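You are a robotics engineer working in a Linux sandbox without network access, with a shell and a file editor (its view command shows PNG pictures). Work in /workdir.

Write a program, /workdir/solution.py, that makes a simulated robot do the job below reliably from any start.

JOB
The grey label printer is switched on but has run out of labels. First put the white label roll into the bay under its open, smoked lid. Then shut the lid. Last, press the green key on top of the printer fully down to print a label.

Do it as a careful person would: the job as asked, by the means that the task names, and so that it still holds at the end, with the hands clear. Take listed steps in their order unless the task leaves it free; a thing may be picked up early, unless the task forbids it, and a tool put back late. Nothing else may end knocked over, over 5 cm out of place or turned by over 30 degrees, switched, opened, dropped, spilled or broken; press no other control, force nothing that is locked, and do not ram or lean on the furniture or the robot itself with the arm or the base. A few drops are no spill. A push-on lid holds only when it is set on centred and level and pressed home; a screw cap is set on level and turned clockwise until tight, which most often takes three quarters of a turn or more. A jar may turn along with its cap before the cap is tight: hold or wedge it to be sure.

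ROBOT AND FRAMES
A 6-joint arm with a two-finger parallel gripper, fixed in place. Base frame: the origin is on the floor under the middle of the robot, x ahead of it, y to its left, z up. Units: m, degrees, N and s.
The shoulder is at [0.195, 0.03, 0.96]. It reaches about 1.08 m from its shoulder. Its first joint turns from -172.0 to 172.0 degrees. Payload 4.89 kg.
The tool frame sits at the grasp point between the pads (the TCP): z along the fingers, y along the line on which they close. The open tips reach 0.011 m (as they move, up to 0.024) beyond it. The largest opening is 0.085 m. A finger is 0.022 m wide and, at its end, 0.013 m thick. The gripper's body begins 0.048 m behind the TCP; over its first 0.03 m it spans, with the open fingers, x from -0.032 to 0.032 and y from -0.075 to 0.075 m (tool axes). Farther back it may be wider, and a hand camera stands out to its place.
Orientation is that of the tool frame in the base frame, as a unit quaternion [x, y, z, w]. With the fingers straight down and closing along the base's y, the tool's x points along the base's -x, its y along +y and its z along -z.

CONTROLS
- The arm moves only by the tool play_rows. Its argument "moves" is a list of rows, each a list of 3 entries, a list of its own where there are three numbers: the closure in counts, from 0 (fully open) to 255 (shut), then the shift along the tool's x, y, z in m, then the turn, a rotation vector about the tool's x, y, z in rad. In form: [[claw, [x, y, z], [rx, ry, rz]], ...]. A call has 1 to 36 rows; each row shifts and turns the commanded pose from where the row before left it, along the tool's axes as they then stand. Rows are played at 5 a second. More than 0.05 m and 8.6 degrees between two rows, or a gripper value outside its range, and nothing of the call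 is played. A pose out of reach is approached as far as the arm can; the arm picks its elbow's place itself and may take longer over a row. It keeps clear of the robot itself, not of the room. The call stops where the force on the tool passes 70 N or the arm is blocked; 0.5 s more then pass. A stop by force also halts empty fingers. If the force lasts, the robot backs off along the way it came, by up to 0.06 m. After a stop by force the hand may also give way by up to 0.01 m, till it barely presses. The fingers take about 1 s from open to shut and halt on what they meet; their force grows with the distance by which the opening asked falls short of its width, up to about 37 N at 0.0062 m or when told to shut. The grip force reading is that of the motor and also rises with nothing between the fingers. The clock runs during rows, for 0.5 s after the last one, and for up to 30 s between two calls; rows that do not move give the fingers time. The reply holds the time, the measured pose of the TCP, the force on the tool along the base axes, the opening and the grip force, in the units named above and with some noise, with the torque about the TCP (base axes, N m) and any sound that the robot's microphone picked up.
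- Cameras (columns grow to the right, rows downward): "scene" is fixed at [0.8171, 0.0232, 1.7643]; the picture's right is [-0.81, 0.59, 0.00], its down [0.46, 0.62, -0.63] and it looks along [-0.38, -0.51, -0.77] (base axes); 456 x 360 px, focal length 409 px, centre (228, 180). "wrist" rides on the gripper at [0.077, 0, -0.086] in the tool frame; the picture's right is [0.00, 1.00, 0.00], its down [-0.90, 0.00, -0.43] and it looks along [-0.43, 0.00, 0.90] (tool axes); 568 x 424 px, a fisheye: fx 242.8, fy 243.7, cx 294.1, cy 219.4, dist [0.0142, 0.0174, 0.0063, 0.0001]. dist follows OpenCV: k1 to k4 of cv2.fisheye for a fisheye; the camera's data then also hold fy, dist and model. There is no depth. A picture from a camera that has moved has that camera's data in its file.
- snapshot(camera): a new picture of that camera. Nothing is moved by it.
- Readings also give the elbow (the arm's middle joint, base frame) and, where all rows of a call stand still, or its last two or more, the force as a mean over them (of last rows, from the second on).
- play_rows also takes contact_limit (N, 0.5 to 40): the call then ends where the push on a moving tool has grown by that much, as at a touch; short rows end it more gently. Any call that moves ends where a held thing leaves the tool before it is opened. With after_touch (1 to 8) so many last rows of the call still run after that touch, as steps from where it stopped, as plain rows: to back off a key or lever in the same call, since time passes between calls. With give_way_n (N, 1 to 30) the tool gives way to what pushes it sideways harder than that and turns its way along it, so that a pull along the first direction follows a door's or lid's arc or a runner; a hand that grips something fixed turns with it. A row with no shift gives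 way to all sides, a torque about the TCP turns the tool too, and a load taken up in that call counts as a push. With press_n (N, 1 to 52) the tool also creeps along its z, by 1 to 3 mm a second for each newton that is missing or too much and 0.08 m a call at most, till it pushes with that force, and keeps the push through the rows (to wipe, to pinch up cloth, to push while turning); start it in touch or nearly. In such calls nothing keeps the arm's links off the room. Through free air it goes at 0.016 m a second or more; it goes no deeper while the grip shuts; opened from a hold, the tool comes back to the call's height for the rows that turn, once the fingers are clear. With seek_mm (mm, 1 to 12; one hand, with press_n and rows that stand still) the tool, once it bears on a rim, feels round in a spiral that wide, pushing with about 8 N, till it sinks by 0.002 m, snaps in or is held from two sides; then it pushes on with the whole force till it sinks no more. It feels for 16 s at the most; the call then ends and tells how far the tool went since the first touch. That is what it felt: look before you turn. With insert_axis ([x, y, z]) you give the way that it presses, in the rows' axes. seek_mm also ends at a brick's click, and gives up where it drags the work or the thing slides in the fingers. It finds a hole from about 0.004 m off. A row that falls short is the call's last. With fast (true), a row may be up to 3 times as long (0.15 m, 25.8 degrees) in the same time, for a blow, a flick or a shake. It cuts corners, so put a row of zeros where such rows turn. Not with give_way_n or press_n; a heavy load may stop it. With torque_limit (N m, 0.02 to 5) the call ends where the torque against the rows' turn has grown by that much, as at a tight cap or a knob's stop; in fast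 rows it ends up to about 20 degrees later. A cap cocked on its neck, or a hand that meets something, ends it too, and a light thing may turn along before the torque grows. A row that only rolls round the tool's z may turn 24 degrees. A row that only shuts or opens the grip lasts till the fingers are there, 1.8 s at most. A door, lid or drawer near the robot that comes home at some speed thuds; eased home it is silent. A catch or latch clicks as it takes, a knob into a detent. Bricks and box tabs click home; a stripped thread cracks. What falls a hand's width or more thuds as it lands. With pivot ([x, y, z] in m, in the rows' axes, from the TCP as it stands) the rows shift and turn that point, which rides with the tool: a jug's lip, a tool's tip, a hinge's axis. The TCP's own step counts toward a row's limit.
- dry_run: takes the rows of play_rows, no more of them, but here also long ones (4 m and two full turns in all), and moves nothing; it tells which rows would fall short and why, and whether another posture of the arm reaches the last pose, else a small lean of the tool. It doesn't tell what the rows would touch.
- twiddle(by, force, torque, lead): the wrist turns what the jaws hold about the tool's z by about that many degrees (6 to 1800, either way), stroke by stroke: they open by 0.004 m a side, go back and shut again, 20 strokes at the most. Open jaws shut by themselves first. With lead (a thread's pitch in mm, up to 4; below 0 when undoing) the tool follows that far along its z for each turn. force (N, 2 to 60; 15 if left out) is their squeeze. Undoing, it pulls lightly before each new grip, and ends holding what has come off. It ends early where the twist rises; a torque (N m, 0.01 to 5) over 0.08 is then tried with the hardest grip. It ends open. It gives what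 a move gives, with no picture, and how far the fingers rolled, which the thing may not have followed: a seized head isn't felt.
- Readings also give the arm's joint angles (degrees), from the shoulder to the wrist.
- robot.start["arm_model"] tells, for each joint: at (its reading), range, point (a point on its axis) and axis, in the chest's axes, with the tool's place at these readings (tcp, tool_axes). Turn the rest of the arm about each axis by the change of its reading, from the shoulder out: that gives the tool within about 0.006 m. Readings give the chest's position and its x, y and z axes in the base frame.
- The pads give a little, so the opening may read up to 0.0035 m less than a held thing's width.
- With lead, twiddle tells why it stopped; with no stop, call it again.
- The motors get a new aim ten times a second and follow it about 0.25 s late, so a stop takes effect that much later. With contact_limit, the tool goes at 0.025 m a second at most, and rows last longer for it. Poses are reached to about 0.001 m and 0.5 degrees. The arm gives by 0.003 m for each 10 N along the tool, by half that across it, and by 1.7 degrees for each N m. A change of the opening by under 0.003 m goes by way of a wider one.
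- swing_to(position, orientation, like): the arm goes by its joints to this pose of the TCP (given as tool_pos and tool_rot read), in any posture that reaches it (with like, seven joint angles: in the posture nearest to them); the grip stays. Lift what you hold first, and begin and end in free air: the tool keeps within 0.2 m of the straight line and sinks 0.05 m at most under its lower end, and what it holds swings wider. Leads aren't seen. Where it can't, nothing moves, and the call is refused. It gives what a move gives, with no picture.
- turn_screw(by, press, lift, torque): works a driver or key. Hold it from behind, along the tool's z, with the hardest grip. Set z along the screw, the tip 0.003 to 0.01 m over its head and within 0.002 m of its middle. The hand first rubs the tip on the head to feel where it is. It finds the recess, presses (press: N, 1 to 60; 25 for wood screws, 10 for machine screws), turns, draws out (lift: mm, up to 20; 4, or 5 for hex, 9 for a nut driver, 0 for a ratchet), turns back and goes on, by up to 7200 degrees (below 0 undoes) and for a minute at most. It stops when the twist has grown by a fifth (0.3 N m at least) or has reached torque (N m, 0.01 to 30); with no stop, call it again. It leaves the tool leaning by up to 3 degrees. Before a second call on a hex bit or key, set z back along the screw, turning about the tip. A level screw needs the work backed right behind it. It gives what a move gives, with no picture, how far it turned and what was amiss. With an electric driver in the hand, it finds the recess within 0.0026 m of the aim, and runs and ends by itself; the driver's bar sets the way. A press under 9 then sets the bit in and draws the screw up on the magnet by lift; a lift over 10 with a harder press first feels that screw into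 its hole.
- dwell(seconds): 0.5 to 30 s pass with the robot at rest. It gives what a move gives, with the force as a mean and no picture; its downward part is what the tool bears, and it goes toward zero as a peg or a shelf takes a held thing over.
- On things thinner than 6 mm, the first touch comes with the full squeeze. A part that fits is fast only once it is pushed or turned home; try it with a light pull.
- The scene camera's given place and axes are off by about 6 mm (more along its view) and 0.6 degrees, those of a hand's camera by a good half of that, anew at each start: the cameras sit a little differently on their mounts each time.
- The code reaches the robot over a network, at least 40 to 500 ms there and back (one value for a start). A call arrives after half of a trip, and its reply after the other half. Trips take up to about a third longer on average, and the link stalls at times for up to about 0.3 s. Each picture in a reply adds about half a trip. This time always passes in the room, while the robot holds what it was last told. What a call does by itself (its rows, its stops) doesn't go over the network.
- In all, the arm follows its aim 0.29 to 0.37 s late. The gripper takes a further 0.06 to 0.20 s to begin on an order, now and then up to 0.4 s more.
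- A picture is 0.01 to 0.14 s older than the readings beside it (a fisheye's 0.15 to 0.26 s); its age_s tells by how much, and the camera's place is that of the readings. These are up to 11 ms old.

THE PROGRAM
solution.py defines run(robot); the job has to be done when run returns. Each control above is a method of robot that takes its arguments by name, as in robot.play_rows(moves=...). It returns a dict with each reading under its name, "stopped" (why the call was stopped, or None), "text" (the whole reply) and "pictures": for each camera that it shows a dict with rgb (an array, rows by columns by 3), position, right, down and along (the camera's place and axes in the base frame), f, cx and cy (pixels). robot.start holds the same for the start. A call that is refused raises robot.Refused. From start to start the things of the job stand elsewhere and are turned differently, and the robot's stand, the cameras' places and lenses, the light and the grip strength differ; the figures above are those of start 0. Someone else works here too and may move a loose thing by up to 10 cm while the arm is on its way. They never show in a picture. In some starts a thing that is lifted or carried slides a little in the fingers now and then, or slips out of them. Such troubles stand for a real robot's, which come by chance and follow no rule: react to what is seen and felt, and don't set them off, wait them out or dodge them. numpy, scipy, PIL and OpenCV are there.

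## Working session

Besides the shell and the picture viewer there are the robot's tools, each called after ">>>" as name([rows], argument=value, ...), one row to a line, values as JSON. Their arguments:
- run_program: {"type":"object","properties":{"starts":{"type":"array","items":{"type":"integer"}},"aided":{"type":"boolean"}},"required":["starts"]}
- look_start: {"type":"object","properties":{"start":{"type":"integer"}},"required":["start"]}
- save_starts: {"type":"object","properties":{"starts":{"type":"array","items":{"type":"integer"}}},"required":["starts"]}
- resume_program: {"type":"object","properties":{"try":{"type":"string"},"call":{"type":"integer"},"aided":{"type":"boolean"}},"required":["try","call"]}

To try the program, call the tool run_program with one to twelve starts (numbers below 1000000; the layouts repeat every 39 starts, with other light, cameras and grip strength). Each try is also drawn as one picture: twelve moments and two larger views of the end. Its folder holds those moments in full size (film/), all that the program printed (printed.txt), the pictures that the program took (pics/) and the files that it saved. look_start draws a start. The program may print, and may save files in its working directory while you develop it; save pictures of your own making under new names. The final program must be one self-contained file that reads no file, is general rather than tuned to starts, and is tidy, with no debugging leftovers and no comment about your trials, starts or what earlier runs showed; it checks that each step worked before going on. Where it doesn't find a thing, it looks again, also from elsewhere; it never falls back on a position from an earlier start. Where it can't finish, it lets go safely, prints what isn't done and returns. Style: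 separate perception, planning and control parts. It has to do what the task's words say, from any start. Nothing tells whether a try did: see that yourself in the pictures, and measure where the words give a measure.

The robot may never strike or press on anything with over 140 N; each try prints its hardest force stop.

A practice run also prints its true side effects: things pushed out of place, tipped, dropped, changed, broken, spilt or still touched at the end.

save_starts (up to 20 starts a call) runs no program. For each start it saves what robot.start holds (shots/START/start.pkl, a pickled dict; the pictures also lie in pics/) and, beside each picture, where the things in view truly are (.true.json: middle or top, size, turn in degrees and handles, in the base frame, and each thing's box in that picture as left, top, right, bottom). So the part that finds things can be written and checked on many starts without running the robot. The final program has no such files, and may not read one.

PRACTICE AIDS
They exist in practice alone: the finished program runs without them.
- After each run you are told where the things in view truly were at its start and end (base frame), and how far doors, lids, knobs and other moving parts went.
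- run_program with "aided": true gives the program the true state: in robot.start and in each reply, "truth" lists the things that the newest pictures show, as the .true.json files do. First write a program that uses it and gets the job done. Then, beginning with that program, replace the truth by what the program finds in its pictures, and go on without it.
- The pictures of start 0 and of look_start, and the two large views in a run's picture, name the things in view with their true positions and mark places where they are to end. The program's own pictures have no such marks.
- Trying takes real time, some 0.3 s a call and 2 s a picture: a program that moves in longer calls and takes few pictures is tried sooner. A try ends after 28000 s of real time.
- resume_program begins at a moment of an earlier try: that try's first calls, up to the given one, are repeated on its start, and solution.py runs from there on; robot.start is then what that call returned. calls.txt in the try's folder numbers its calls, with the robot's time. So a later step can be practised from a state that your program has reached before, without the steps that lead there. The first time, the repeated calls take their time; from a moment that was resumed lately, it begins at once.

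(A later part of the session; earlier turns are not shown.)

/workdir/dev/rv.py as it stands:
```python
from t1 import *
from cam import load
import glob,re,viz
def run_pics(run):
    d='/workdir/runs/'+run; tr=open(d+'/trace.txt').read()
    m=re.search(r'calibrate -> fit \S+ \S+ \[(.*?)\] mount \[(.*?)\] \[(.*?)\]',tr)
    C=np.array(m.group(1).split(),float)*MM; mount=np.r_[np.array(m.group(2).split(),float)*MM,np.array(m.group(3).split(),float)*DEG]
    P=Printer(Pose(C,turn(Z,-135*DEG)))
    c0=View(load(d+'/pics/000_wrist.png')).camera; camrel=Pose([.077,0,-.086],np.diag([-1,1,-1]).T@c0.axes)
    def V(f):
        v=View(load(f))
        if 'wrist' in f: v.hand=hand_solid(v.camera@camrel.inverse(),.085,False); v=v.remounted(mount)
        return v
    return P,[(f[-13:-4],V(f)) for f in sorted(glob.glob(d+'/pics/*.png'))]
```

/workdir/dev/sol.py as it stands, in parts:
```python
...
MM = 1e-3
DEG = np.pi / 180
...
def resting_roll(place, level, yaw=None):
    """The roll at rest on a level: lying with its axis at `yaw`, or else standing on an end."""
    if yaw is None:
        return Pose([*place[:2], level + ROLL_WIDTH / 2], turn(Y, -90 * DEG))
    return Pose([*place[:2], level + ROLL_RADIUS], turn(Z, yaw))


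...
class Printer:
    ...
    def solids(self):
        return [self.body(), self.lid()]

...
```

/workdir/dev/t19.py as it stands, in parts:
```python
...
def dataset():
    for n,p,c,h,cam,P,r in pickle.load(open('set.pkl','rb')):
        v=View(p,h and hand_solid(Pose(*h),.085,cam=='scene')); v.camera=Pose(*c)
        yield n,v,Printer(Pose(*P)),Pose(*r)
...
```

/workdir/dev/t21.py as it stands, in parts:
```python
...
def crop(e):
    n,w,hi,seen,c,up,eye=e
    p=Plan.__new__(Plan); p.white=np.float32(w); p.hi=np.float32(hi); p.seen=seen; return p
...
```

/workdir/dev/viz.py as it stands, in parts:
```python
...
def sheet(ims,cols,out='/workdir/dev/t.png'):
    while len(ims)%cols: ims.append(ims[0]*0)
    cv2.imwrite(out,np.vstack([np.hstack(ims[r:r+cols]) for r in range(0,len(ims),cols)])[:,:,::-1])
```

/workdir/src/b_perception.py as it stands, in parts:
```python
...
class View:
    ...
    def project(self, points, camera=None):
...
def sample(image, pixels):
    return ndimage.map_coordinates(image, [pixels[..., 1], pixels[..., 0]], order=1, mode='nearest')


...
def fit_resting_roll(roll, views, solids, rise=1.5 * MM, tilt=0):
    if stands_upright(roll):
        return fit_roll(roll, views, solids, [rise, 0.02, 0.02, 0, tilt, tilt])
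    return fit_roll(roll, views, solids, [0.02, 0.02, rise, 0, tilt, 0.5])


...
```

```bash
cd /workdir/dev; cat > t24.py <<'EOF'
from rv import *
P,VS=run_pics('025_start24'); r=resting_roll([.4992,-.7766],.92+.0092,25.6*DEG); ims=[]
print([n for n,v in VS][12:26])
V=[v for n,v in VS if 70<=int(n[:3])<=84 and 'wrist' in n]
print(len(V))
for v in V:
    ims.append(viz.crop(v,r,roll_outline,P.solids(),size=240,half=50))
    top=r.position+[0,0,.022]; print([sample(v.rgb[...,k],v.project(top[None])) for k in range(3)])
f=fit_resting_roll(r,V[:4],P.solids(),rise=.02,tilt=.03); print(f.support,f.count,f.frame.position)
viz.sheet(ims,5)
from t19 import dataset
C=[]
for n,v,P,r in dataset():
    xs, ys = np.meshgrid(*[np.linspace(-12, 12, 5) * MM] * 2)
    top = r.position + np.column_stack([xs.ravel(), ys.ravel(), np.full(25, 22 * MM)])
    c=[np.median(sample(v.rgb[..., k], v.project(top))) for k in range(3)]
    C.append((1-min(c)/(max(c)+1),n,np.array(c)))
C.sort(key=lambda c:-c[0]); print(np.percentile([c[0] for c in C],[50,75,90,95,99]))
for c in C[:8]: print(c)
EOF
python3 t24.py
```

```text
['043_wrist', '049_wrist', '066_wrist', '069_wrist', '071_wrist', '075_wrist', '079_wrist', '083_wrist', '087_wrist', '092_wrist', '099_wrist', '103_wrist', '107_wrist', '111_wrist']
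4
[array([254.98], dtype=float32), array([192.02], dtype=float32), array([214.02], dtype=float32)]
[array([253.49], dtype=float32), array([233.29], dtype=float32), array([253.85], dtype=float32)]
[array([239.28], dtype=float32), array([169.62], dtype=float32), array([189.11], dtype=float32)]
[array([47.04], dtype=float32), array([49.93], dtype=float32), array([56.83], dtype=float32)]
0.6681614349775785 223 [ 0.5  -0.78  0.94]
[0.02 0.04 0.05 0.06 0.12]
(np.float32(0.20266598), 'shot7scene', array([240.68, 216.54, 192.7 ], dtype=float32))
(np.float32(0.11960447), 'shot1wrist', array([254.92, 248.27, 225.31], dtype=float32))
(np.float32(0.1177448), 'shot16scene', array([240.63, 228.7 , 213.18], dtype=float32))
(np.float32(0.11616498), 'shot14scene', array([254.11, 239.21, 225.48], dtype=float32))
(np.float32(0.107696176), 'shot14wrist', array([254.64, 242.16, 228.11], dtype=float32))
(np.float32(0.10027814), 'shot26scene', array([248.08, 235.42, 224.11], dtype=float32))
(np.float32(0.090238094), 'shot13wrist', array([232.57, 222.19, 212.49], dtype=float32))
(np.float32(0.08717376), 'shot8wrist', array([254.99, 243.67, 233.67], dtype=float32))
```

View /workdir/dev/t.png

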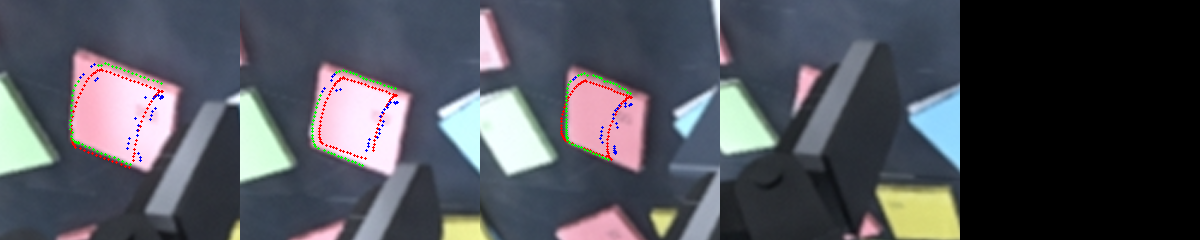

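```bash
cd /workdir; wc -l src/*.py; cat dev/build.sh; cat src/a_geometry.py
```

```text
  215 src/a_geometry.py
  476 src/b_perception.py
  324 src/c_planning.py
  136 src/d_control.py
  350 src/e_job.py
   67 src/z_debug.py
 1568 total
cd /workdir; cat src/[a-e]_*.py > dev/sol.py
if [ "$1" = final ]; then cp dev/sol.py solution.py; else cat dev/sol.py src/z_debug.py > solution.py; fi
"""Load a label printer: put the roll into the bay, shut the lid, press the print key.

The file has five parts: geometry, perception, planning, control and the job itself.
Lengths are in metres and angles in radians; tables of dimensions are given in millimetres.
"""
import contextlib
import copy
import functools
import itertools
from dataclasses import dataclass
from typing import NamedTuple

import cv2
import numpy as np
from scipy import ndimage
from scipy.spatial.transform import Rotation

# ======================================================================================
# Geometry
# ======================================================================================

MM = 1e-3
DEG = np.pi / 180
X, Y, Z = np.eye(3)

COUNTER_HEIGHT = 0.92          # nominal; the printer's foot gives the measured one

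ROLL_RADIUS = 26 * MM
ROLL_WIDTH = 43 * MM


def unit(vectors):
    return vectors / np.maximum(np.linalg.norm(vectors, axis=-1, keepdims=True), 1e-12)


def wrap(angle):
    return (angle + np.pi) % (2 * np.pi) - np.pi


def bearing(vector):
    return np.arctan2(vector[1], vector[0])


def turn(axis, angle):
    return cv2.Rodrigues(np.asarray(axis, float) * angle)[0]


class Pose:
    """A frame: its origin and its axes (the columns of a matrix)."""

    def __init__(self, position, axes=np.eye(3)):
        self.position = np.array(position, float)
        self.axes = np.array(axes, float)

    def __matmul__(self, other):
        return Pose(self.place(other.position), self.axes @ other.axes)

    def inverse(self):
        return Pose(-self.position @ self.axes, self.axes.T)

    def place(self, points):
        """Points given in this frame, in the frame around it."""
        return np.asarray(points) @ self.axes.T + self.position

    def local(self, points):
        return (np.asarray(points) - self.position) @ self.axes

    def shifted(self, shift):
        return Pose(self.position + shift, self.axes)

    def nudged(self, step):
        """Moved by a step (shift and rotation vector) along its own axes."""
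        return self @ Pose(step[:3], turn(step[3:6], 1))

    def step_to(self, other):
        relative = self.inverse() @ other
        return np.r_[relative.position, Rotation.from_matrix(relative.axes).as_rotvec()]

    def distance(self, other):
        return np.linalg.norm(other.position - self.position)

    def angle(self, other):
        return np.linalg.norm(self.step_to(other)[3:])

    def resembles(self, other):
        return self.distance(other) < 14 * MM and self.angle(other) < 14 * DEG


class Solid:
    """Boxes that are aligned with one frame; each is (x0, x1, y0, y1, z0, z1) in millimetres."""

    def __init__(self, frame, boxes):
        self.frame = frame
        bounds = np.array(boxes, float).reshape(-1, 3, 2) * MM
        self.low, self.high = bounds.min(2), bounds.max(2)

    def hides(self, eye, points):
        """Whether the line from the eye to each point meets a box."""
        origin = self.frame.local(eye)
        rays = (self.frame.local(points) - origin)[:, None] + 1e-12
        first, second = (self.low - origin) / rays, (self.high - origin) / rays
        enter, leave = np.minimum(first, second).max(2), np.maximum(first, second).min(2)
        return ((enter < leave) & (leave > 0) & (enter < 1)).any(1)

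    def distance(self, points):
        local = self.frame.local(points)[:, None]
        outside = np.maximum(np.maximum(self.low - local, local - self.high), 0)
        return np.linalg.norm(outside, axis=2).min(1)

    def skin(self, spacing=12 * MM):
        """Points spread over the faces of the boxes."""
        points = []
        for low, high in zip(self.low, self.high):
            ticks = [np.linspace(a, b, int((b - a) / spacing) + 2) for a, b in zip(low, high)]
            grid = np.stack(np.meshgrid(*ticks), -1).reshape(-1, 3)
            points.append(grid[((grid == low) | (grid == high)).any(1)])
        return self.frame.place(np.vstack(points))


def stands_upright(roll):
    """The roll's frame has its origin in the middle and its x along the axis."""
    return abs(roll.axes[2, 0]) > np.cos(45 * DEG)


def resting_roll(place, level, yaw=None):
    """The roll at rest on a level: lying with its axis at `yaw`, or else standing on an end."""
    if yaw is None:
        return Pose([*place[:2], level + ROLL_WIDTH / 2], turn(Y, -90 * DEG))
    return Pose([*place[:2], level + ROLL_RADIUS], turn(Z, yaw))


def settled(roll, level):
    """The roll brought to rest on a level, the way up that it is."""
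    return resting_roll(roll.position, level,
                        None if stands_upright(roll) else bearing(roll.axes[:, 0]))


def roll_shift(before, after):
    """How far the roll's rim has moved between two frames."""
    askew = np.arccos(min(abs(before.axes[:, 0] @ after.axes[:, 0]), 1))
    return before.distance(after) + ROLL_RADIUS * askew


def roll_distance(roll, points):
    local = roll.local(points)
    beyond = [np.abs(local[:, 0]) - ROLL_WIDTH / 2, np.hypot(*local[:, 1:].T) - ROLL_RADIUS]
    return np.hypot(*np.maximum(beyond, 0))


def roll_solid(roll):
    return Solid(roll, [(-22, 22, -26, 26, -15, 15), (-22, 22, -15, 15, -26, 26),
                        (-22, 22, -21, 21, -21, 21)])


def finger_reach(gap):
    """How far the finger tips stand out beyond the TCP at this opening."""
    return np.interp(gap, [0, 43 * MM, 62 * MM, 85 * MM], [24 * MM, 22 * MM, 19 * MM, 11 * MM])


def hand_solid(tool, gap, with_camera=True):
    pad, tip = gap / 2 / MM, finger_reach(gap) / MM
    boxes = [(-32, 32, -42, 42, -80, -48), (-42, 42, -42, 42, -240, -80),
             (-58, -30, -18, 18, -125, -85)]
    for side in (-1, 1):
        boxes += [(-11, 11, side * pad, side * (pad + 14), tip - 38, tip),
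                  (-20, 20, side * pad, side * (pad + 16), -95, tip - 38),
                  (-14, 14, side * pad, side * (pad + 34), -60, tip - 40),
                  (-17, 17, side * pad, side * 80, -95, -33)]
    return Solid(tool, boxes + [(42, 100, -16, 16, -120, -78)] * with_camera)


class Printer:
    """The printer's frame: origin under its middle, y from the keys to the lid's hinge, z up."""

    TOP = 78 * MM
    BAY = np.array([0, 50, 12]) * MM           # middle of the bay's floor
    BAY_HALF_SIZE = np.array([35, 39]) * MM
    KEY = np.array([28, -25, 83]) * MM         # middle of the key's top
    KEY_TRAVEL = 2 * MM
    HINGE = np.array([0, 100, 82]) * MM
    LID_OPEN = 95 * DEG
    LID_TIPPED = 50 * DEG                      # leaves room for the hand behind the printer

    def __init__(self, frame, lid_angle=LID_OPEN):
        self.frame = frame
        self.lid_angle = lid_angle

    @property
    def level(self):
        return self.frame.position[2]

    @property
    def heading(self):
        return bearing(self.frame.axes[:, 1])

    def lid_frame(self, angle):
        """Origin on the hinge, -y along the lid, z out of its outer face."""
        return self.frame @ Pose(self.HINGE, turn(X, -angle))

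    def body(self):
        return Solid(self.frame, [(-55, 55, -100, 100, 0, 10), (-55, 55, -50, 100, 0, 78),
                                  (-27, -12, -32, -18, 78, 90), (16, 40, -33, -17, 78, 83)])

    def lid(self):
        return Solid(self.lid_frame(self.lid_angle),
                     [(-52, 52, -92, 0, -4, 4), (-18, 18, -102, -86, 0, 11)])

    def solids(self):
        return [self.body(), self.lid()]

    def bay_holds(self, point):
        local = self.frame.local(point) - self.BAY
        return np.all(np.abs(local[:2]) < self.BAY_HALF_SIZE) and local[2] < self.TOP - self.BAY[2]
```

```bash
cd /workdir; cat src/b_perception.py
```

```text
# ======================================================================================
# Perception
# ======================================================================================

SURE, LIKELY = 0.8, 0.62       # shares of an outline that must lie on edges of the picture
RESTING_HEIGHTS = np.array([0, 10, 40, 78]) * MM      # a fallen roll may lie on something


class View:
    """A picture with its camera. `hand` is the gripper as it stood, where it rides the camera."""

    FISHEYE_LIMIT = 63 * DEG

    def __init__(self, picture, hand=None, mount=np.zeros(6)):
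        self.picture, self.hand = picture, hand
        axes = np.column_stack([picture['right'], picture['down'], picture['along']])
        self.camera = Pose(picture['position'], axes).nudged(mount)
        self.rgb = np.asarray(picture['rgb'], np.float32)
        self.white = cv2.GaussianBlur(self.rgb.min(2), (0, 0), 0.6)
        self.red = cv2.GaussianBlur(self.rgb[..., 0], (0, 0), 0.6)

    def remounted(self, step):
        """The same picture, with the camera's place corrected by a step along its axes."""
        view = copy.copy(self)
        view.camera = self.camera.nudged(step)
        return view

    @property
    def eye(self):
        return self.camera.position

    def focus(self, level):
        """The point on a level at which the camera looks."""
        along = self.camera.axes[:, 2]
        return self.eye + along * (level - self.eye[2]) / along[2]

    def project(self, points, camera=None):
        local = (camera or self.camera).local(points)
        lens = self.picture
        if 'dist' in lens:
            radius = np.maximum(np.hypot(local[..., 0], local[..., 1]), 1e-9)
            theta = np.arctan2(radius, local[..., 2])
            scale = theta * np.polyval([*lens['dist'][::-1], 1], theta ** 2) / radius
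        else:
            scale = 1 / np.maximum(local[..., 2], 1e-6)
        focal = [lens['f'], lens.get('fy', lens['f'])]
        return local[..., :2] * scale[..., None] * focal + [lens['cx'], lens['cy']]

    def sees(self, points, solids=()):
        pixels = self.project(points)
        seen = np.all((pixels > 3) & (pixels < np.array(self.white.shape[::-1]) - 4), axis=1)
        seen &= unit(self.camera.local(points))[:, 2] > np.cos(self.FISHEYE_LIMIT)
        for solid in [*solids, *filter(None, [self.hand])]:
            seen &= ~solid.hides(self.eye, points)
        return seen


def sample(image, pixels):
    return ndimage.map_coordinates(image, [pixels[..., 1], pixels[..., 0]], order=1, mode='nearest')


@dataclass
class Outline:
    """Points on a thing's edges, in its own frame, with the edges' direction and darker side."""
    points: np.ndarray
    along: np.ndarray
    darker: np.ndarray

    def __getitem__(self, keep):
        return Outline(self.points[keep], self.along[keep], self.darker[keep])

    @staticmethod
    def join(parts):
        return Outline(*(np.vstack(column) for column in zip(*parts)))


def straight_edge(start, end, darker, spacing=3 * MM):
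    start, end = np.array(start) * MM, np.array(end) * MM
    points = np.linspace(start, end, int(np.linalg.norm(end - start) / spacing) + 2)
    return points, np.tile(unit(end - start), (len(points), 1)), np.tile(darker, (len(points), 1))


# An edge of the printer: its ends, its darker side, and the side it must be seen from.
PRINTER_EDGES = [
    ((55, -46, 76), (55, 6, 76), X, -X), ((-55, -46, 76), (-55, 6, 76), -X, X),           # body
    ((55, 15, 76), (55, 94, 76), X, -X), ((-55, 15, 76), (-55, 94, 76), -X, X),
    ((55, -95, 9), (55, -54, 9), X, -X), ((-55, -95, 9), (-55, -54, 9), -X, X),           # tray
    ((-50, -100, 9), (50, -100, 9), -Y, Y),
    ((-45, -33, 78), (-30, -33, 78), Y, Z), ((-45, -17.4, 78), (-30, -17.4, 78), -Y, Z),  # switch
    ((-47.8, -30, 78), (-47.8, -20, 78), X, Z), ((-4, -30, 78), (-4, -20, 78), -X, Z),
    ((20, -33, 80), (36, -33, 80), Y, Z), ((20, -17, 80), (36, -17, 80), -Y, Z),          # key
    ((16, -29, 80), (16, -21, 80), X, Z), ((40.2, -29, 80), (40.2, -21, 80), -X, Z),
    ((-30, 9.3, 76), (30, 9.3, 76), Y, -Y),                                               # bay
]

# The printer's top as patches, each painted over the last: x0, x1, y0, y1, paleness, weight.
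PRINTER_PATCHES = [
    (-72, 72, -50, 100, 0.2, 0.5), (-55, 55, -50, 100, 1.0, 1.0), (-36, 36, 10, 100, 0.5, 0.3),
    (-48, -4, -33, -17, 0.2, 3.0), (-27, -12, -33, -17, 1.0, 1.0), (16, 40, -33, -17, 0.25, 3.0),
]


def printer_outline(frame, view, solids):
    eye = frame.local(view.eye)
    parts = [straight_edge(start, end, darker) for start, end, darker, side in PRINTER_EDGES
             if unit(eye - np.array(start) * MM) @ side > 0.03]
    if not parts:
        return Outline(*np.zeros((3, 0, 3)))
    outline = Outline.join(parts)
    lifted = frame.place(outline.points + 3 * MM * unit(eye - outline.points) + 2 * MM * Z)
    own = Solid(frame, [(-55, 55, -50, 100, 0, 78), (-27, -12, -32, -18, 78, 90)])
    return outline[view.sees(lifted, [own, *solids])]


def roll_outline(frame, view, solids, with_ends=False):
    """The border of the roll's curved side, with or without the end that shows; or of its upper
    end, where it stands upright."""
    eye = frame.local(view.eye)
    angles = np.linspace(0, 2 * np.pi, 56, endpoint=False)
    radial = np.column_stack([0 * angles, np.cos(angles), np.sin(angles)])
    side_shows = radial @ eye > ROLL_RADIUS
    end = X * ROLL_WIDTH / 2
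    if stands_upright(frame) and not with_ends:
        parts = [(radial * ROLL_RADIUS + np.sign(eye[0]) * end, np.cross(X, radial), radial)]
    else:
        parts = []
        for sign in (-1, 1):
            end_counts = with_ends and sign * eye[0] > end[0]
            rim = radial[side_shows != end_counts]
            parts.append((rim * ROLL_RADIUS + sign * end, np.cross(X, rim),
                          rim if end_counts else 0 * rim + sign * X))
            if side_shows.any():
                spread = np.arccos(ROLL_RADIUS / np.hypot(*eye[1:]))
                grazing = turn(X, np.arctan2(eye[2], eye[1]) + sign * spread) @ Y
                line = [(grazing * ROLL_RADIUS + share * end) / MM for share in (-0.88, 0.88)]
                parts.append(straight_edge(*line, grazing))
    outline = Outline.join(parts)
    return outline[view.sees(frame.place(outline.points + 2 * MM * outline.darker), solids)]


def find_steps(view, frame, outline, reach):
    """Across each outline point, the strongest step from pale to dark within `reach` pixels.

    Returns where the steps are, their directions, and their contrast (0 to 1)."""
    points = frame.place(outline.points)
    pixels = view.project(points)
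    along = unit(view.project(frame.place(outline.points + MM * outline.along)) - pixels)
    darker = view.project(frame.place(outline.points + MM * outline.darker)) - pixels
    across = along[:, ::-1] * [1, -1]
    across *= np.where((across * darker).sum(1) < 0, -1, 1)[:, None]
    offsets = np.arange(-reach - 3, reach + 3.1, 0.5)
    lines = pixels[:, None] + offsets[:, None] * across[:, None]
    profile = sum(sample(view.red, lines + k * along[:, None]) for k in (-1, 0, 1)) / 3
    drop, offsets = profile[:, 2:-6] - profile[:, 6:-2], offsets[4:-4]
    best = 1 + (drop * np.exp(-0.5 * (offsets / (1.5 * reach)) ** 2))[:, 1:-1].argmax(1)
    rows = np.arange(len(best))
    before, peak, after = (drop[rows, best + k] for k in (-1, 0, 1))
    vertex = np.clip(0.5 * (before - after) / np.minimum(before - 2 * peak + after, -1e-3), -1, 1)
    pale, dark = profile[rows, best], profile[rows, best + 8]
    contrast = np.clip((pale - dark) / (pale + 15), 0, 1)
    return pixels + (offsets[best] + 0.5 * vertex)[:, None] * across, across, contrast


@dataclass
class Fit:
    frame: Pose
    mount: np.ndarray      # further correction of the camera's place on the hand
    support: float         # share of the visible outline that lies on an edge of the picture
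    count: int             # number of visible outline points

    @property
    def merit(self):
        return self.support * min(self.count / 55, 1)


def fit_outline(outline_of, frame, views, slack, solids=(), mount_slack=np.zeros(6),
                reaches=(8, 5, 3, 2, 2)):
    """Move a thing's frame, within `slack`, till its outline lies on the pictures' edges.

    With `mount_slack`, the camera's place on the hand is fitted along with it."""
    spread = np.r_[slack, mount_slack, 0.4]        # the last unknown is the edges' bloom in pixels
    free = np.flatnonzero(spread)
    state = np.zeros(13)

    def misses(state, matches):
        moved = frame.nudged(state[:6])
        return np.concatenate([
            ((view.project(moved.place(points), view.camera.nudged(state[6:12])) - found)
             * across).sum(1) + state[12] for view, points, found, across, _ in matches])

    for reach in reaches:
        moved, matches = frame.nudged(state[:6]), []
        for view in views:
            corrected = view.remounted(state[6:12])
            outline = outline_of(moved, corrected, solids)
            matches.append((view, outline.points, *find_steps(corrected, moved, outline, reach)))
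        contrast = np.concatenate([match[4] for match in matches])
        if len(contrast) < 12:
            return Fit(moved, state[6:12], 0.0, len(contrast))
        for _ in range(3):
            miss = misses(state, matches)
            slopes = np.column_stack([
                misses(state + 1e-3 * spread * (np.arange(13) == i), matches) - miss
                for i in free]) / 1e-3
            weight = np.clip(contrast / 0.3, 0, 1) ** 2 / (1 + (miss / (0.3 * reach)) ** 2)
            normal = slopes.T @ (weight[:, None] * slopes) + np.eye(len(free))
            pull = slopes.T @ (weight * miss) + state[free] / spread[free]
            state[free] -= np.linalg.solve(normal, pull) * spread[free]
    on_edge = (np.abs(misses(state, matches)) < 1.2) & (contrast > 0.12)
    return Fit(frame.nudged(state[:6]), state[6:12], on_edge.mean(), len(on_edge))


def square(middle, half_size, height):
    """A grid of points on a level plane."""
    ticks = np.arange(-half_size, half_size, Plan.STEP)
    xs, ys = np.meshgrid(middle[0] + ticks, middle[1] + ticks)
    return np.dstack([xs, ys, np.full_like(xs, height)])


class Plan:
    """A picture laid flat on a grid of points."""

    STEP = 4 * MM

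    def __init__(self, view, points, solids=()):
        self.points = points
        self.seen = view.sees(points.reshape(-1, 3), solids).reshape(points.shape[:2])
        self.white = sample(view.white, view.project(points))

    def edges(self):
        """The slope of the relative paleness along both axes."""
        return np.dstack(np.gradient(np.log(self.white + 20))) * self.seen[..., None]

    def likeness(self, pattern, weight):
        """Normalised correlation with a pattern at every place, over what the camera saw."""
        def gather(image, kernel):
            return cv2.filter2D(np.float32(image * self.seen), -1, np.float32(kernel * weight),
                                borderType=cv2.BORDER_CONSTANT)
        total = np.maximum(gather(1, 1), 1e-3)
        mean, pattern_mean = gather(self.white, 1) / total, gather(1, pattern) / total
        variance = np.maximum(gather(self.white ** 2, 1) / total - mean ** 2, 0) + 15 ** 2
        pattern_variance = np.maximum(gather(1, pattern ** 2) / total - pattern_mean ** 2, 0.02)
        covariance = gather(self.white, pattern) / total - mean * pattern_mean
        return covariance / np.sqrt(variance * pattern_variance) * np.sqrt(total / weight.sum())

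    def peaks(self, score, count, least):
        tops = (score == cv2.dilate(score, np.ones((11, 11)))) & (score > least)
        return sorted(zip(*np.nonzero(tops)), key=lambda cell: -score[cell])[:count]

    @classmethod
    def stencil(cls, radius):
        ticks = np.arange(-int(radius / cls.STEP), int(radius / cls.STEP) + 1) * cls.STEP / MM
        return np.meshgrid(ticks, ticks)


def printer_candidates(view, level, middle, half_size, lid_shut=False):
    """Frames at which the picture looks like the printer's top, the likeliest first."""
    plan = Plan(view, square(middle, half_size, level + Printer.TOP))
    xs, ys = Plan.stencil(0.125)
    yaws, scores = np.arange(0, 360, 10) * DEG, []
    for yaw in yaws:
        x, y = xs * np.cos(yaw) + ys * np.sin(yaw), ys * np.cos(yaw) - xs * np.sin(yaw)
        pattern, weight = np.zeros((2, *xs.shape))
        for x0, x1, y0, y1, paleness, share in PRINTER_PATCHES:
            inside = (x > x0) & (x < x1) & (y > y0) & (y < y1)
            pattern[inside], weight[inside] = paleness, share
        if lid_shut:
            pattern[y > 10] = 0.25
        scores.append(plan.likeness(pattern, weight))
    best = np.argmax(scores, axis=0)
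    return [Pose(plan.points[cell] - Printer.TOP * Z, turn(Z, yaws[best[cell]]))
            for cell in plan.peaks(np.max(scores, axis=0), 3, 0.35)]


def roll_candidates(view, level, middle, half_size, solids):
    """Places where the picture shows a pale spot of the roll's size, the likeliest first."""
    plan = Plan(view, square(middle, half_size, level + ROLL_WIDTH), solids)
    plan.white = ndimage.grey_closing(plan.white * plan.seen, 5)       # fills the core's hole
    radius = np.hypot(*Plan.stencil(0.055))
    spot, ring = radius < 22, (radius > 38) & (radius < 55)
    score = plan.likeness(1.0 * spot, spot / spot.sum() + ring / ring.sum())
    pale = ndimage.uniform_filter(plan.white, 7).clip(1)
    return [plan.points[cell] for cell in plan.peaks(score * (pale / pale.max()) ** 0.25, 6, 0.4)]


def fit_printer(printer, view, hidden_by=(), reaches=(10, 6, 4, 3, 2, 2)):
    return fit_outline(printer_outline, printer.frame, [view], [0.02, 0.02, 0, 0, 0, 0.2],
                       [printer.lid(), *hidden_by], reaches=reaches)


def search_printer(view, level, middle, half_size, lid_angle=Printer.LID_OPEN, hidden_by=()):
    """The printer, if the picture shows it within this square of the room."""
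    fits = [fit_printer(Printer(frame, lid_angle), view, hidden_by, reaches=(5, 3, 2, 2))
            for frame in printer_candidates(view, level, middle, half_size, lid_angle == 0)]
    best = max(fits, key=lambda fit: fit.merit, default=None)
    return Printer(best.frame, lid_angle) if best and best.merit > SURE else None


def track_printer(printer, view, hidden_by=()):
    """The printer where it was or, if it has been moved, nearby; None if it isn't seen."""
    fit = fit_printer(printer, view, hidden_by)
    if fit.merit > (LIKELY if fit.frame.distance(printer.frame) < 3 * MM else SURE):
        return Printer(fit.frame, printer.lid_angle)
    place = printer.frame.position
    return search_printer(view, place[2], place, 0.3, printer.lid_angle, hidden_by)


def calibrate(printer, views):
    """Fit the printer and the camera's true place on the hand to views from several sides."""
    mount_slack = np.r_[np.array([4, 4, 6]) * MM, np.full(3, 0.5 * DEG)]
    return fit_outline(printer_outline, printer.frame, views, [0.02, 0.02, 2 * MM, 0, 0, 0.2],
                       [printer.lid()], mount_slack, reaches=(12, 8, 5, 3, 2, 2))


def bay_is_covered(printer, view):
    """Whether the dark lid hides the pale rails on both sides of the bay."""
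    def paleness(x, ys):
        points = np.column_stack([np.full(9, x), np.linspace(*ys, 9), np.full(9, 78)]) * MM
        return np.median(sample(view.white, view.project(printer.frame.place(points))))
    return all(paleness(x, (18, 40)) < 0.75 * paleness(x, (-12, -4)) for x in (-42, 42))


def fit_roll(roll, views, solids, slack):
    pixel = np.linalg.norm(roll.position - views[0].eye) / views[0].picture['f']
    reaches = np.maximum(np.array([10, 7, 4, 2, 1]) * MM / pixel, 2.5)
    outlines = [functools.partial(roll_outline, with_ends=with_ends) for with_ends in (False, True)]
    return max((fit_outline(outline_of, roll, views, slack, solids, reaches=reaches)
                for outline_of in outlines), key=lambda fit: fit.merit)


def fit_resting_roll(roll, views, solids, rise=1.5 * MM, tilt=0):
    if stands_upright(roll):
        return fit_roll(roll, views, solids, [rise, 0.02, 0.02, 0, tilt, tilt])
    return fit_roll(roll, views, solids, [0.02, 0.02, rise, 0, tilt, 0.5])


def fit_roll_near(place, level, view, solids):
    """The best fit of the roll around a place, however it rests there."""
    return max((fit_resting_roll(resting_roll(place, level, yaw), [view], solids)
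                for yaw in (None, *np.arange(0, 180, 30) * DEG)), key=lambda fit: fit.merit)


def roll_likeness(fit, view, solids):
    """The merit of a fit, lowered where the thing isn't white or would be inside another."""
    if any(solid.distance([fit.frame.position])[0] < 18 * MM for solid in solids):
        return 0.0
    xs, ys = np.meshgrid(*[np.linspace(-12, 12, 5) * MM] * 2)
    top = fit.frame.position + np.column_stack([xs.ravel(), ys.ravel(), np.full(25, 22 * MM)])
    colour = [np.median(sample(view.rgb[..., k], view.project(top))) for k in range(3)]
    return fit.merit - 2 * max(1 - min(colour) / (max(colour) + 1) - 0.18, 0)


def rate_places(places, level, view, solids):
    """The roll fitted around each place: (likeness, frame), the best first."""
    fits = [fit_roll_near(place, level, view, solids) for place in places]
    return sorted(((roll_likeness(fit, view, solids), fit.frame) for fit in fits),
                  key=lambda found: -found[0])


def search_roll(view, level, middle, half_size, solids, count):
    """Whatever may be the roll within this square of the room."""
    places = roll_candidates(view, level, middle, half_size, solids)
    return rate_places(places[:count], level, view, solids)


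def search_roll_on_printer(view, printer):
    """The same on the printer's top, against which the roll hardly stands out."""
    places = [printer.frame.place(np.array([x, y, 0]) * MM)
              for x in range(-44, 45, 22) for y in range(-40, 75, 22)]
    places = [place for place in places if not printer.bay_holds(place)]
    return rate_places(places, printer.level + Printer.TOP, view, printer.solids())


def track_roll(roll, view, printer, trusted=True):
    """The roll in a close picture, where it was expected or nearby; None if it isn't seen.

    Where a trusted earlier sighting had it, less evidence will do than anywhere else."""
    solids = printer.solids()
    fit = fit_resting_roll(roll, [view], solids)
    likeness = roll_likeness(fit, view, solids)
    if likeness > SURE:
        return fit.frame
    for height in RESTING_HEIGHTS:
        found = search_roll(view, printer.level + height, roll.position, 0.2, solids, 2)
        if found and found[0][0] > SURE:
            return found[0][1]
    if trusted and likeness > LIKELY and roll_shift(roll, fit.frame) < 25 * MM:
        return fit.frame
    return None


def confirm_roll(roll, views, printer):
    """The roll as several views place it; None if they disagree, or show a flat thing."""
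    solids = printer.solids()
    fit = fit_resting_roll(roll, views, solids, rise=0.02, tilt=0.03)
    resting = settled(fit.frame, printer.level)
    height = fit.frame.position[2] - resting.position[2]
    if fit.merit < (SURE + LIKELY) / 2 or height < -6 * MM:
        return None
    return fit.frame if height > 3.5 * MM else fit_resting_roll(resting, views, solids, 0).frame


class Relief:
    """Whatever stands on the counter around a place, other than the known things.

    Along each ray of the first view, an edge lies at the height where all views agree on it."""

    HALF_SIZE, RISE = 0.3, 8 * MM

    def __init__(self, views, level, middle, known):
        ground = square(middle, self.HALF_SIZE, level)
        points = self.edge_points(views, ground)
        for solid in known:
            points = points[solid.distance(points) > 14 * MM]
        self.corner, self.cell = ground[0, 0], np.array([Plan.STEP, Plan.STEP, self.RISE])
        shape = np.array([*ground.shape[:2], 40])
        tops = np.zeros(shape, bool)
        tops[tuple(np.clip(np.rint(self.cells(points)), 0, shape - 1).astype(int).T)] = True
        pieces = ndimage.label(ndimage.binary_dilation(tops))[0] * tops
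        tops &= np.bincount(pieces.ravel())[pieces] >= 20
        filled = np.maximum.accumulate(tops[..., ::-1], axis=2)[..., ::-1]
        self.field = (ndimage.distance_transform_edt(~filled, self.cell) if filled.any()
                      else np.ones(shape))

    def edge_points(self, views, ground):
        eye = views[0].eye
        layers = np.array([ground + (eye - ground) * height / (eye[2] - ground[0, 0, 2])
                           for height in np.arange(0, 0.21, self.RISE)])
        scores = np.array([self.agreement([Plan(view, layer) for view in views])
                           for layer in layers])
        lowest = (scores > scores.max(0) - 0.04).argmax(0)
        found = (scores.max(0) > 0.6) & (lowest > 2)
        return layers[(lowest[found], *np.nonzero(found))]

    @staticmethod
    def agreement(plans):
        """How well the edges of these plans coincide at each place, from -1 to 1."""
        def around(image):
            return cv2.GaussianBlur(image, (0, 0), 1.3)
        edges = [plan.edges() for plan in plans]
        edges = np.array([edge / np.sqrt(around((edge ** 2).sum(2)) + 0.025 ** 2)[..., None]
                          for edge in edges])
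        count = sum(plan.seen for plan in plans)
        products = (edges.sum(0) ** 2).sum(2) - (edges ** 2).sum((0, 3))
        return around(products) / np.maximum(count * (count - 1), 6)

    def cells(self, points):
        return (points - self.corner) / self.cell

    def distance(self, points):
        return ndimage.map_coordinates(self.field, self.cells(points).T, order=1, cval=1.0)


def bare_places(printer, view):
    """The places beside the printer where the picture shows the least on the counter."""
    plan = Plan(view, square(printer.frame.position, 0.3, printer.level), printer.solids())
    clutter = np.where(plan.seen, (plan.edges() ** 2).sum(2), 0.01)
    places = [printer.frame.place(np.array([x, y, 0]) * MM)
              for x in (-155, 155) for y in (-40, -10, 20, 50, 80)]
    return sorted(places, key=lambda place: np.mean(
        clutter[np.linalg.norm(plan.points - place, axis=2) < 60 * MM]))[:6]


def roll_in_bay(printer, view):
    floor = printer.frame.place(Printer.BAY)
    fits = [fit_roll_near(floor + printer.frame.axes @ Y * offset, floor[2], view, [printer.lid()])
            for offset in (-8 * MM, 8 * MM)]
    return any(fit.merit > LIKELY and printer.bay_holds(fit.frame.position) for fit in fits)


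def held_roll(expected, view):
    """The roll between the fingers, where it may have slid."""
    fit = fit_roll(expected, [view], [], [1 * MM, 0.01, 0.01, 0, 0.03, 0.03])
    return fit.frame if fit.merit > LIKELY else expected
```

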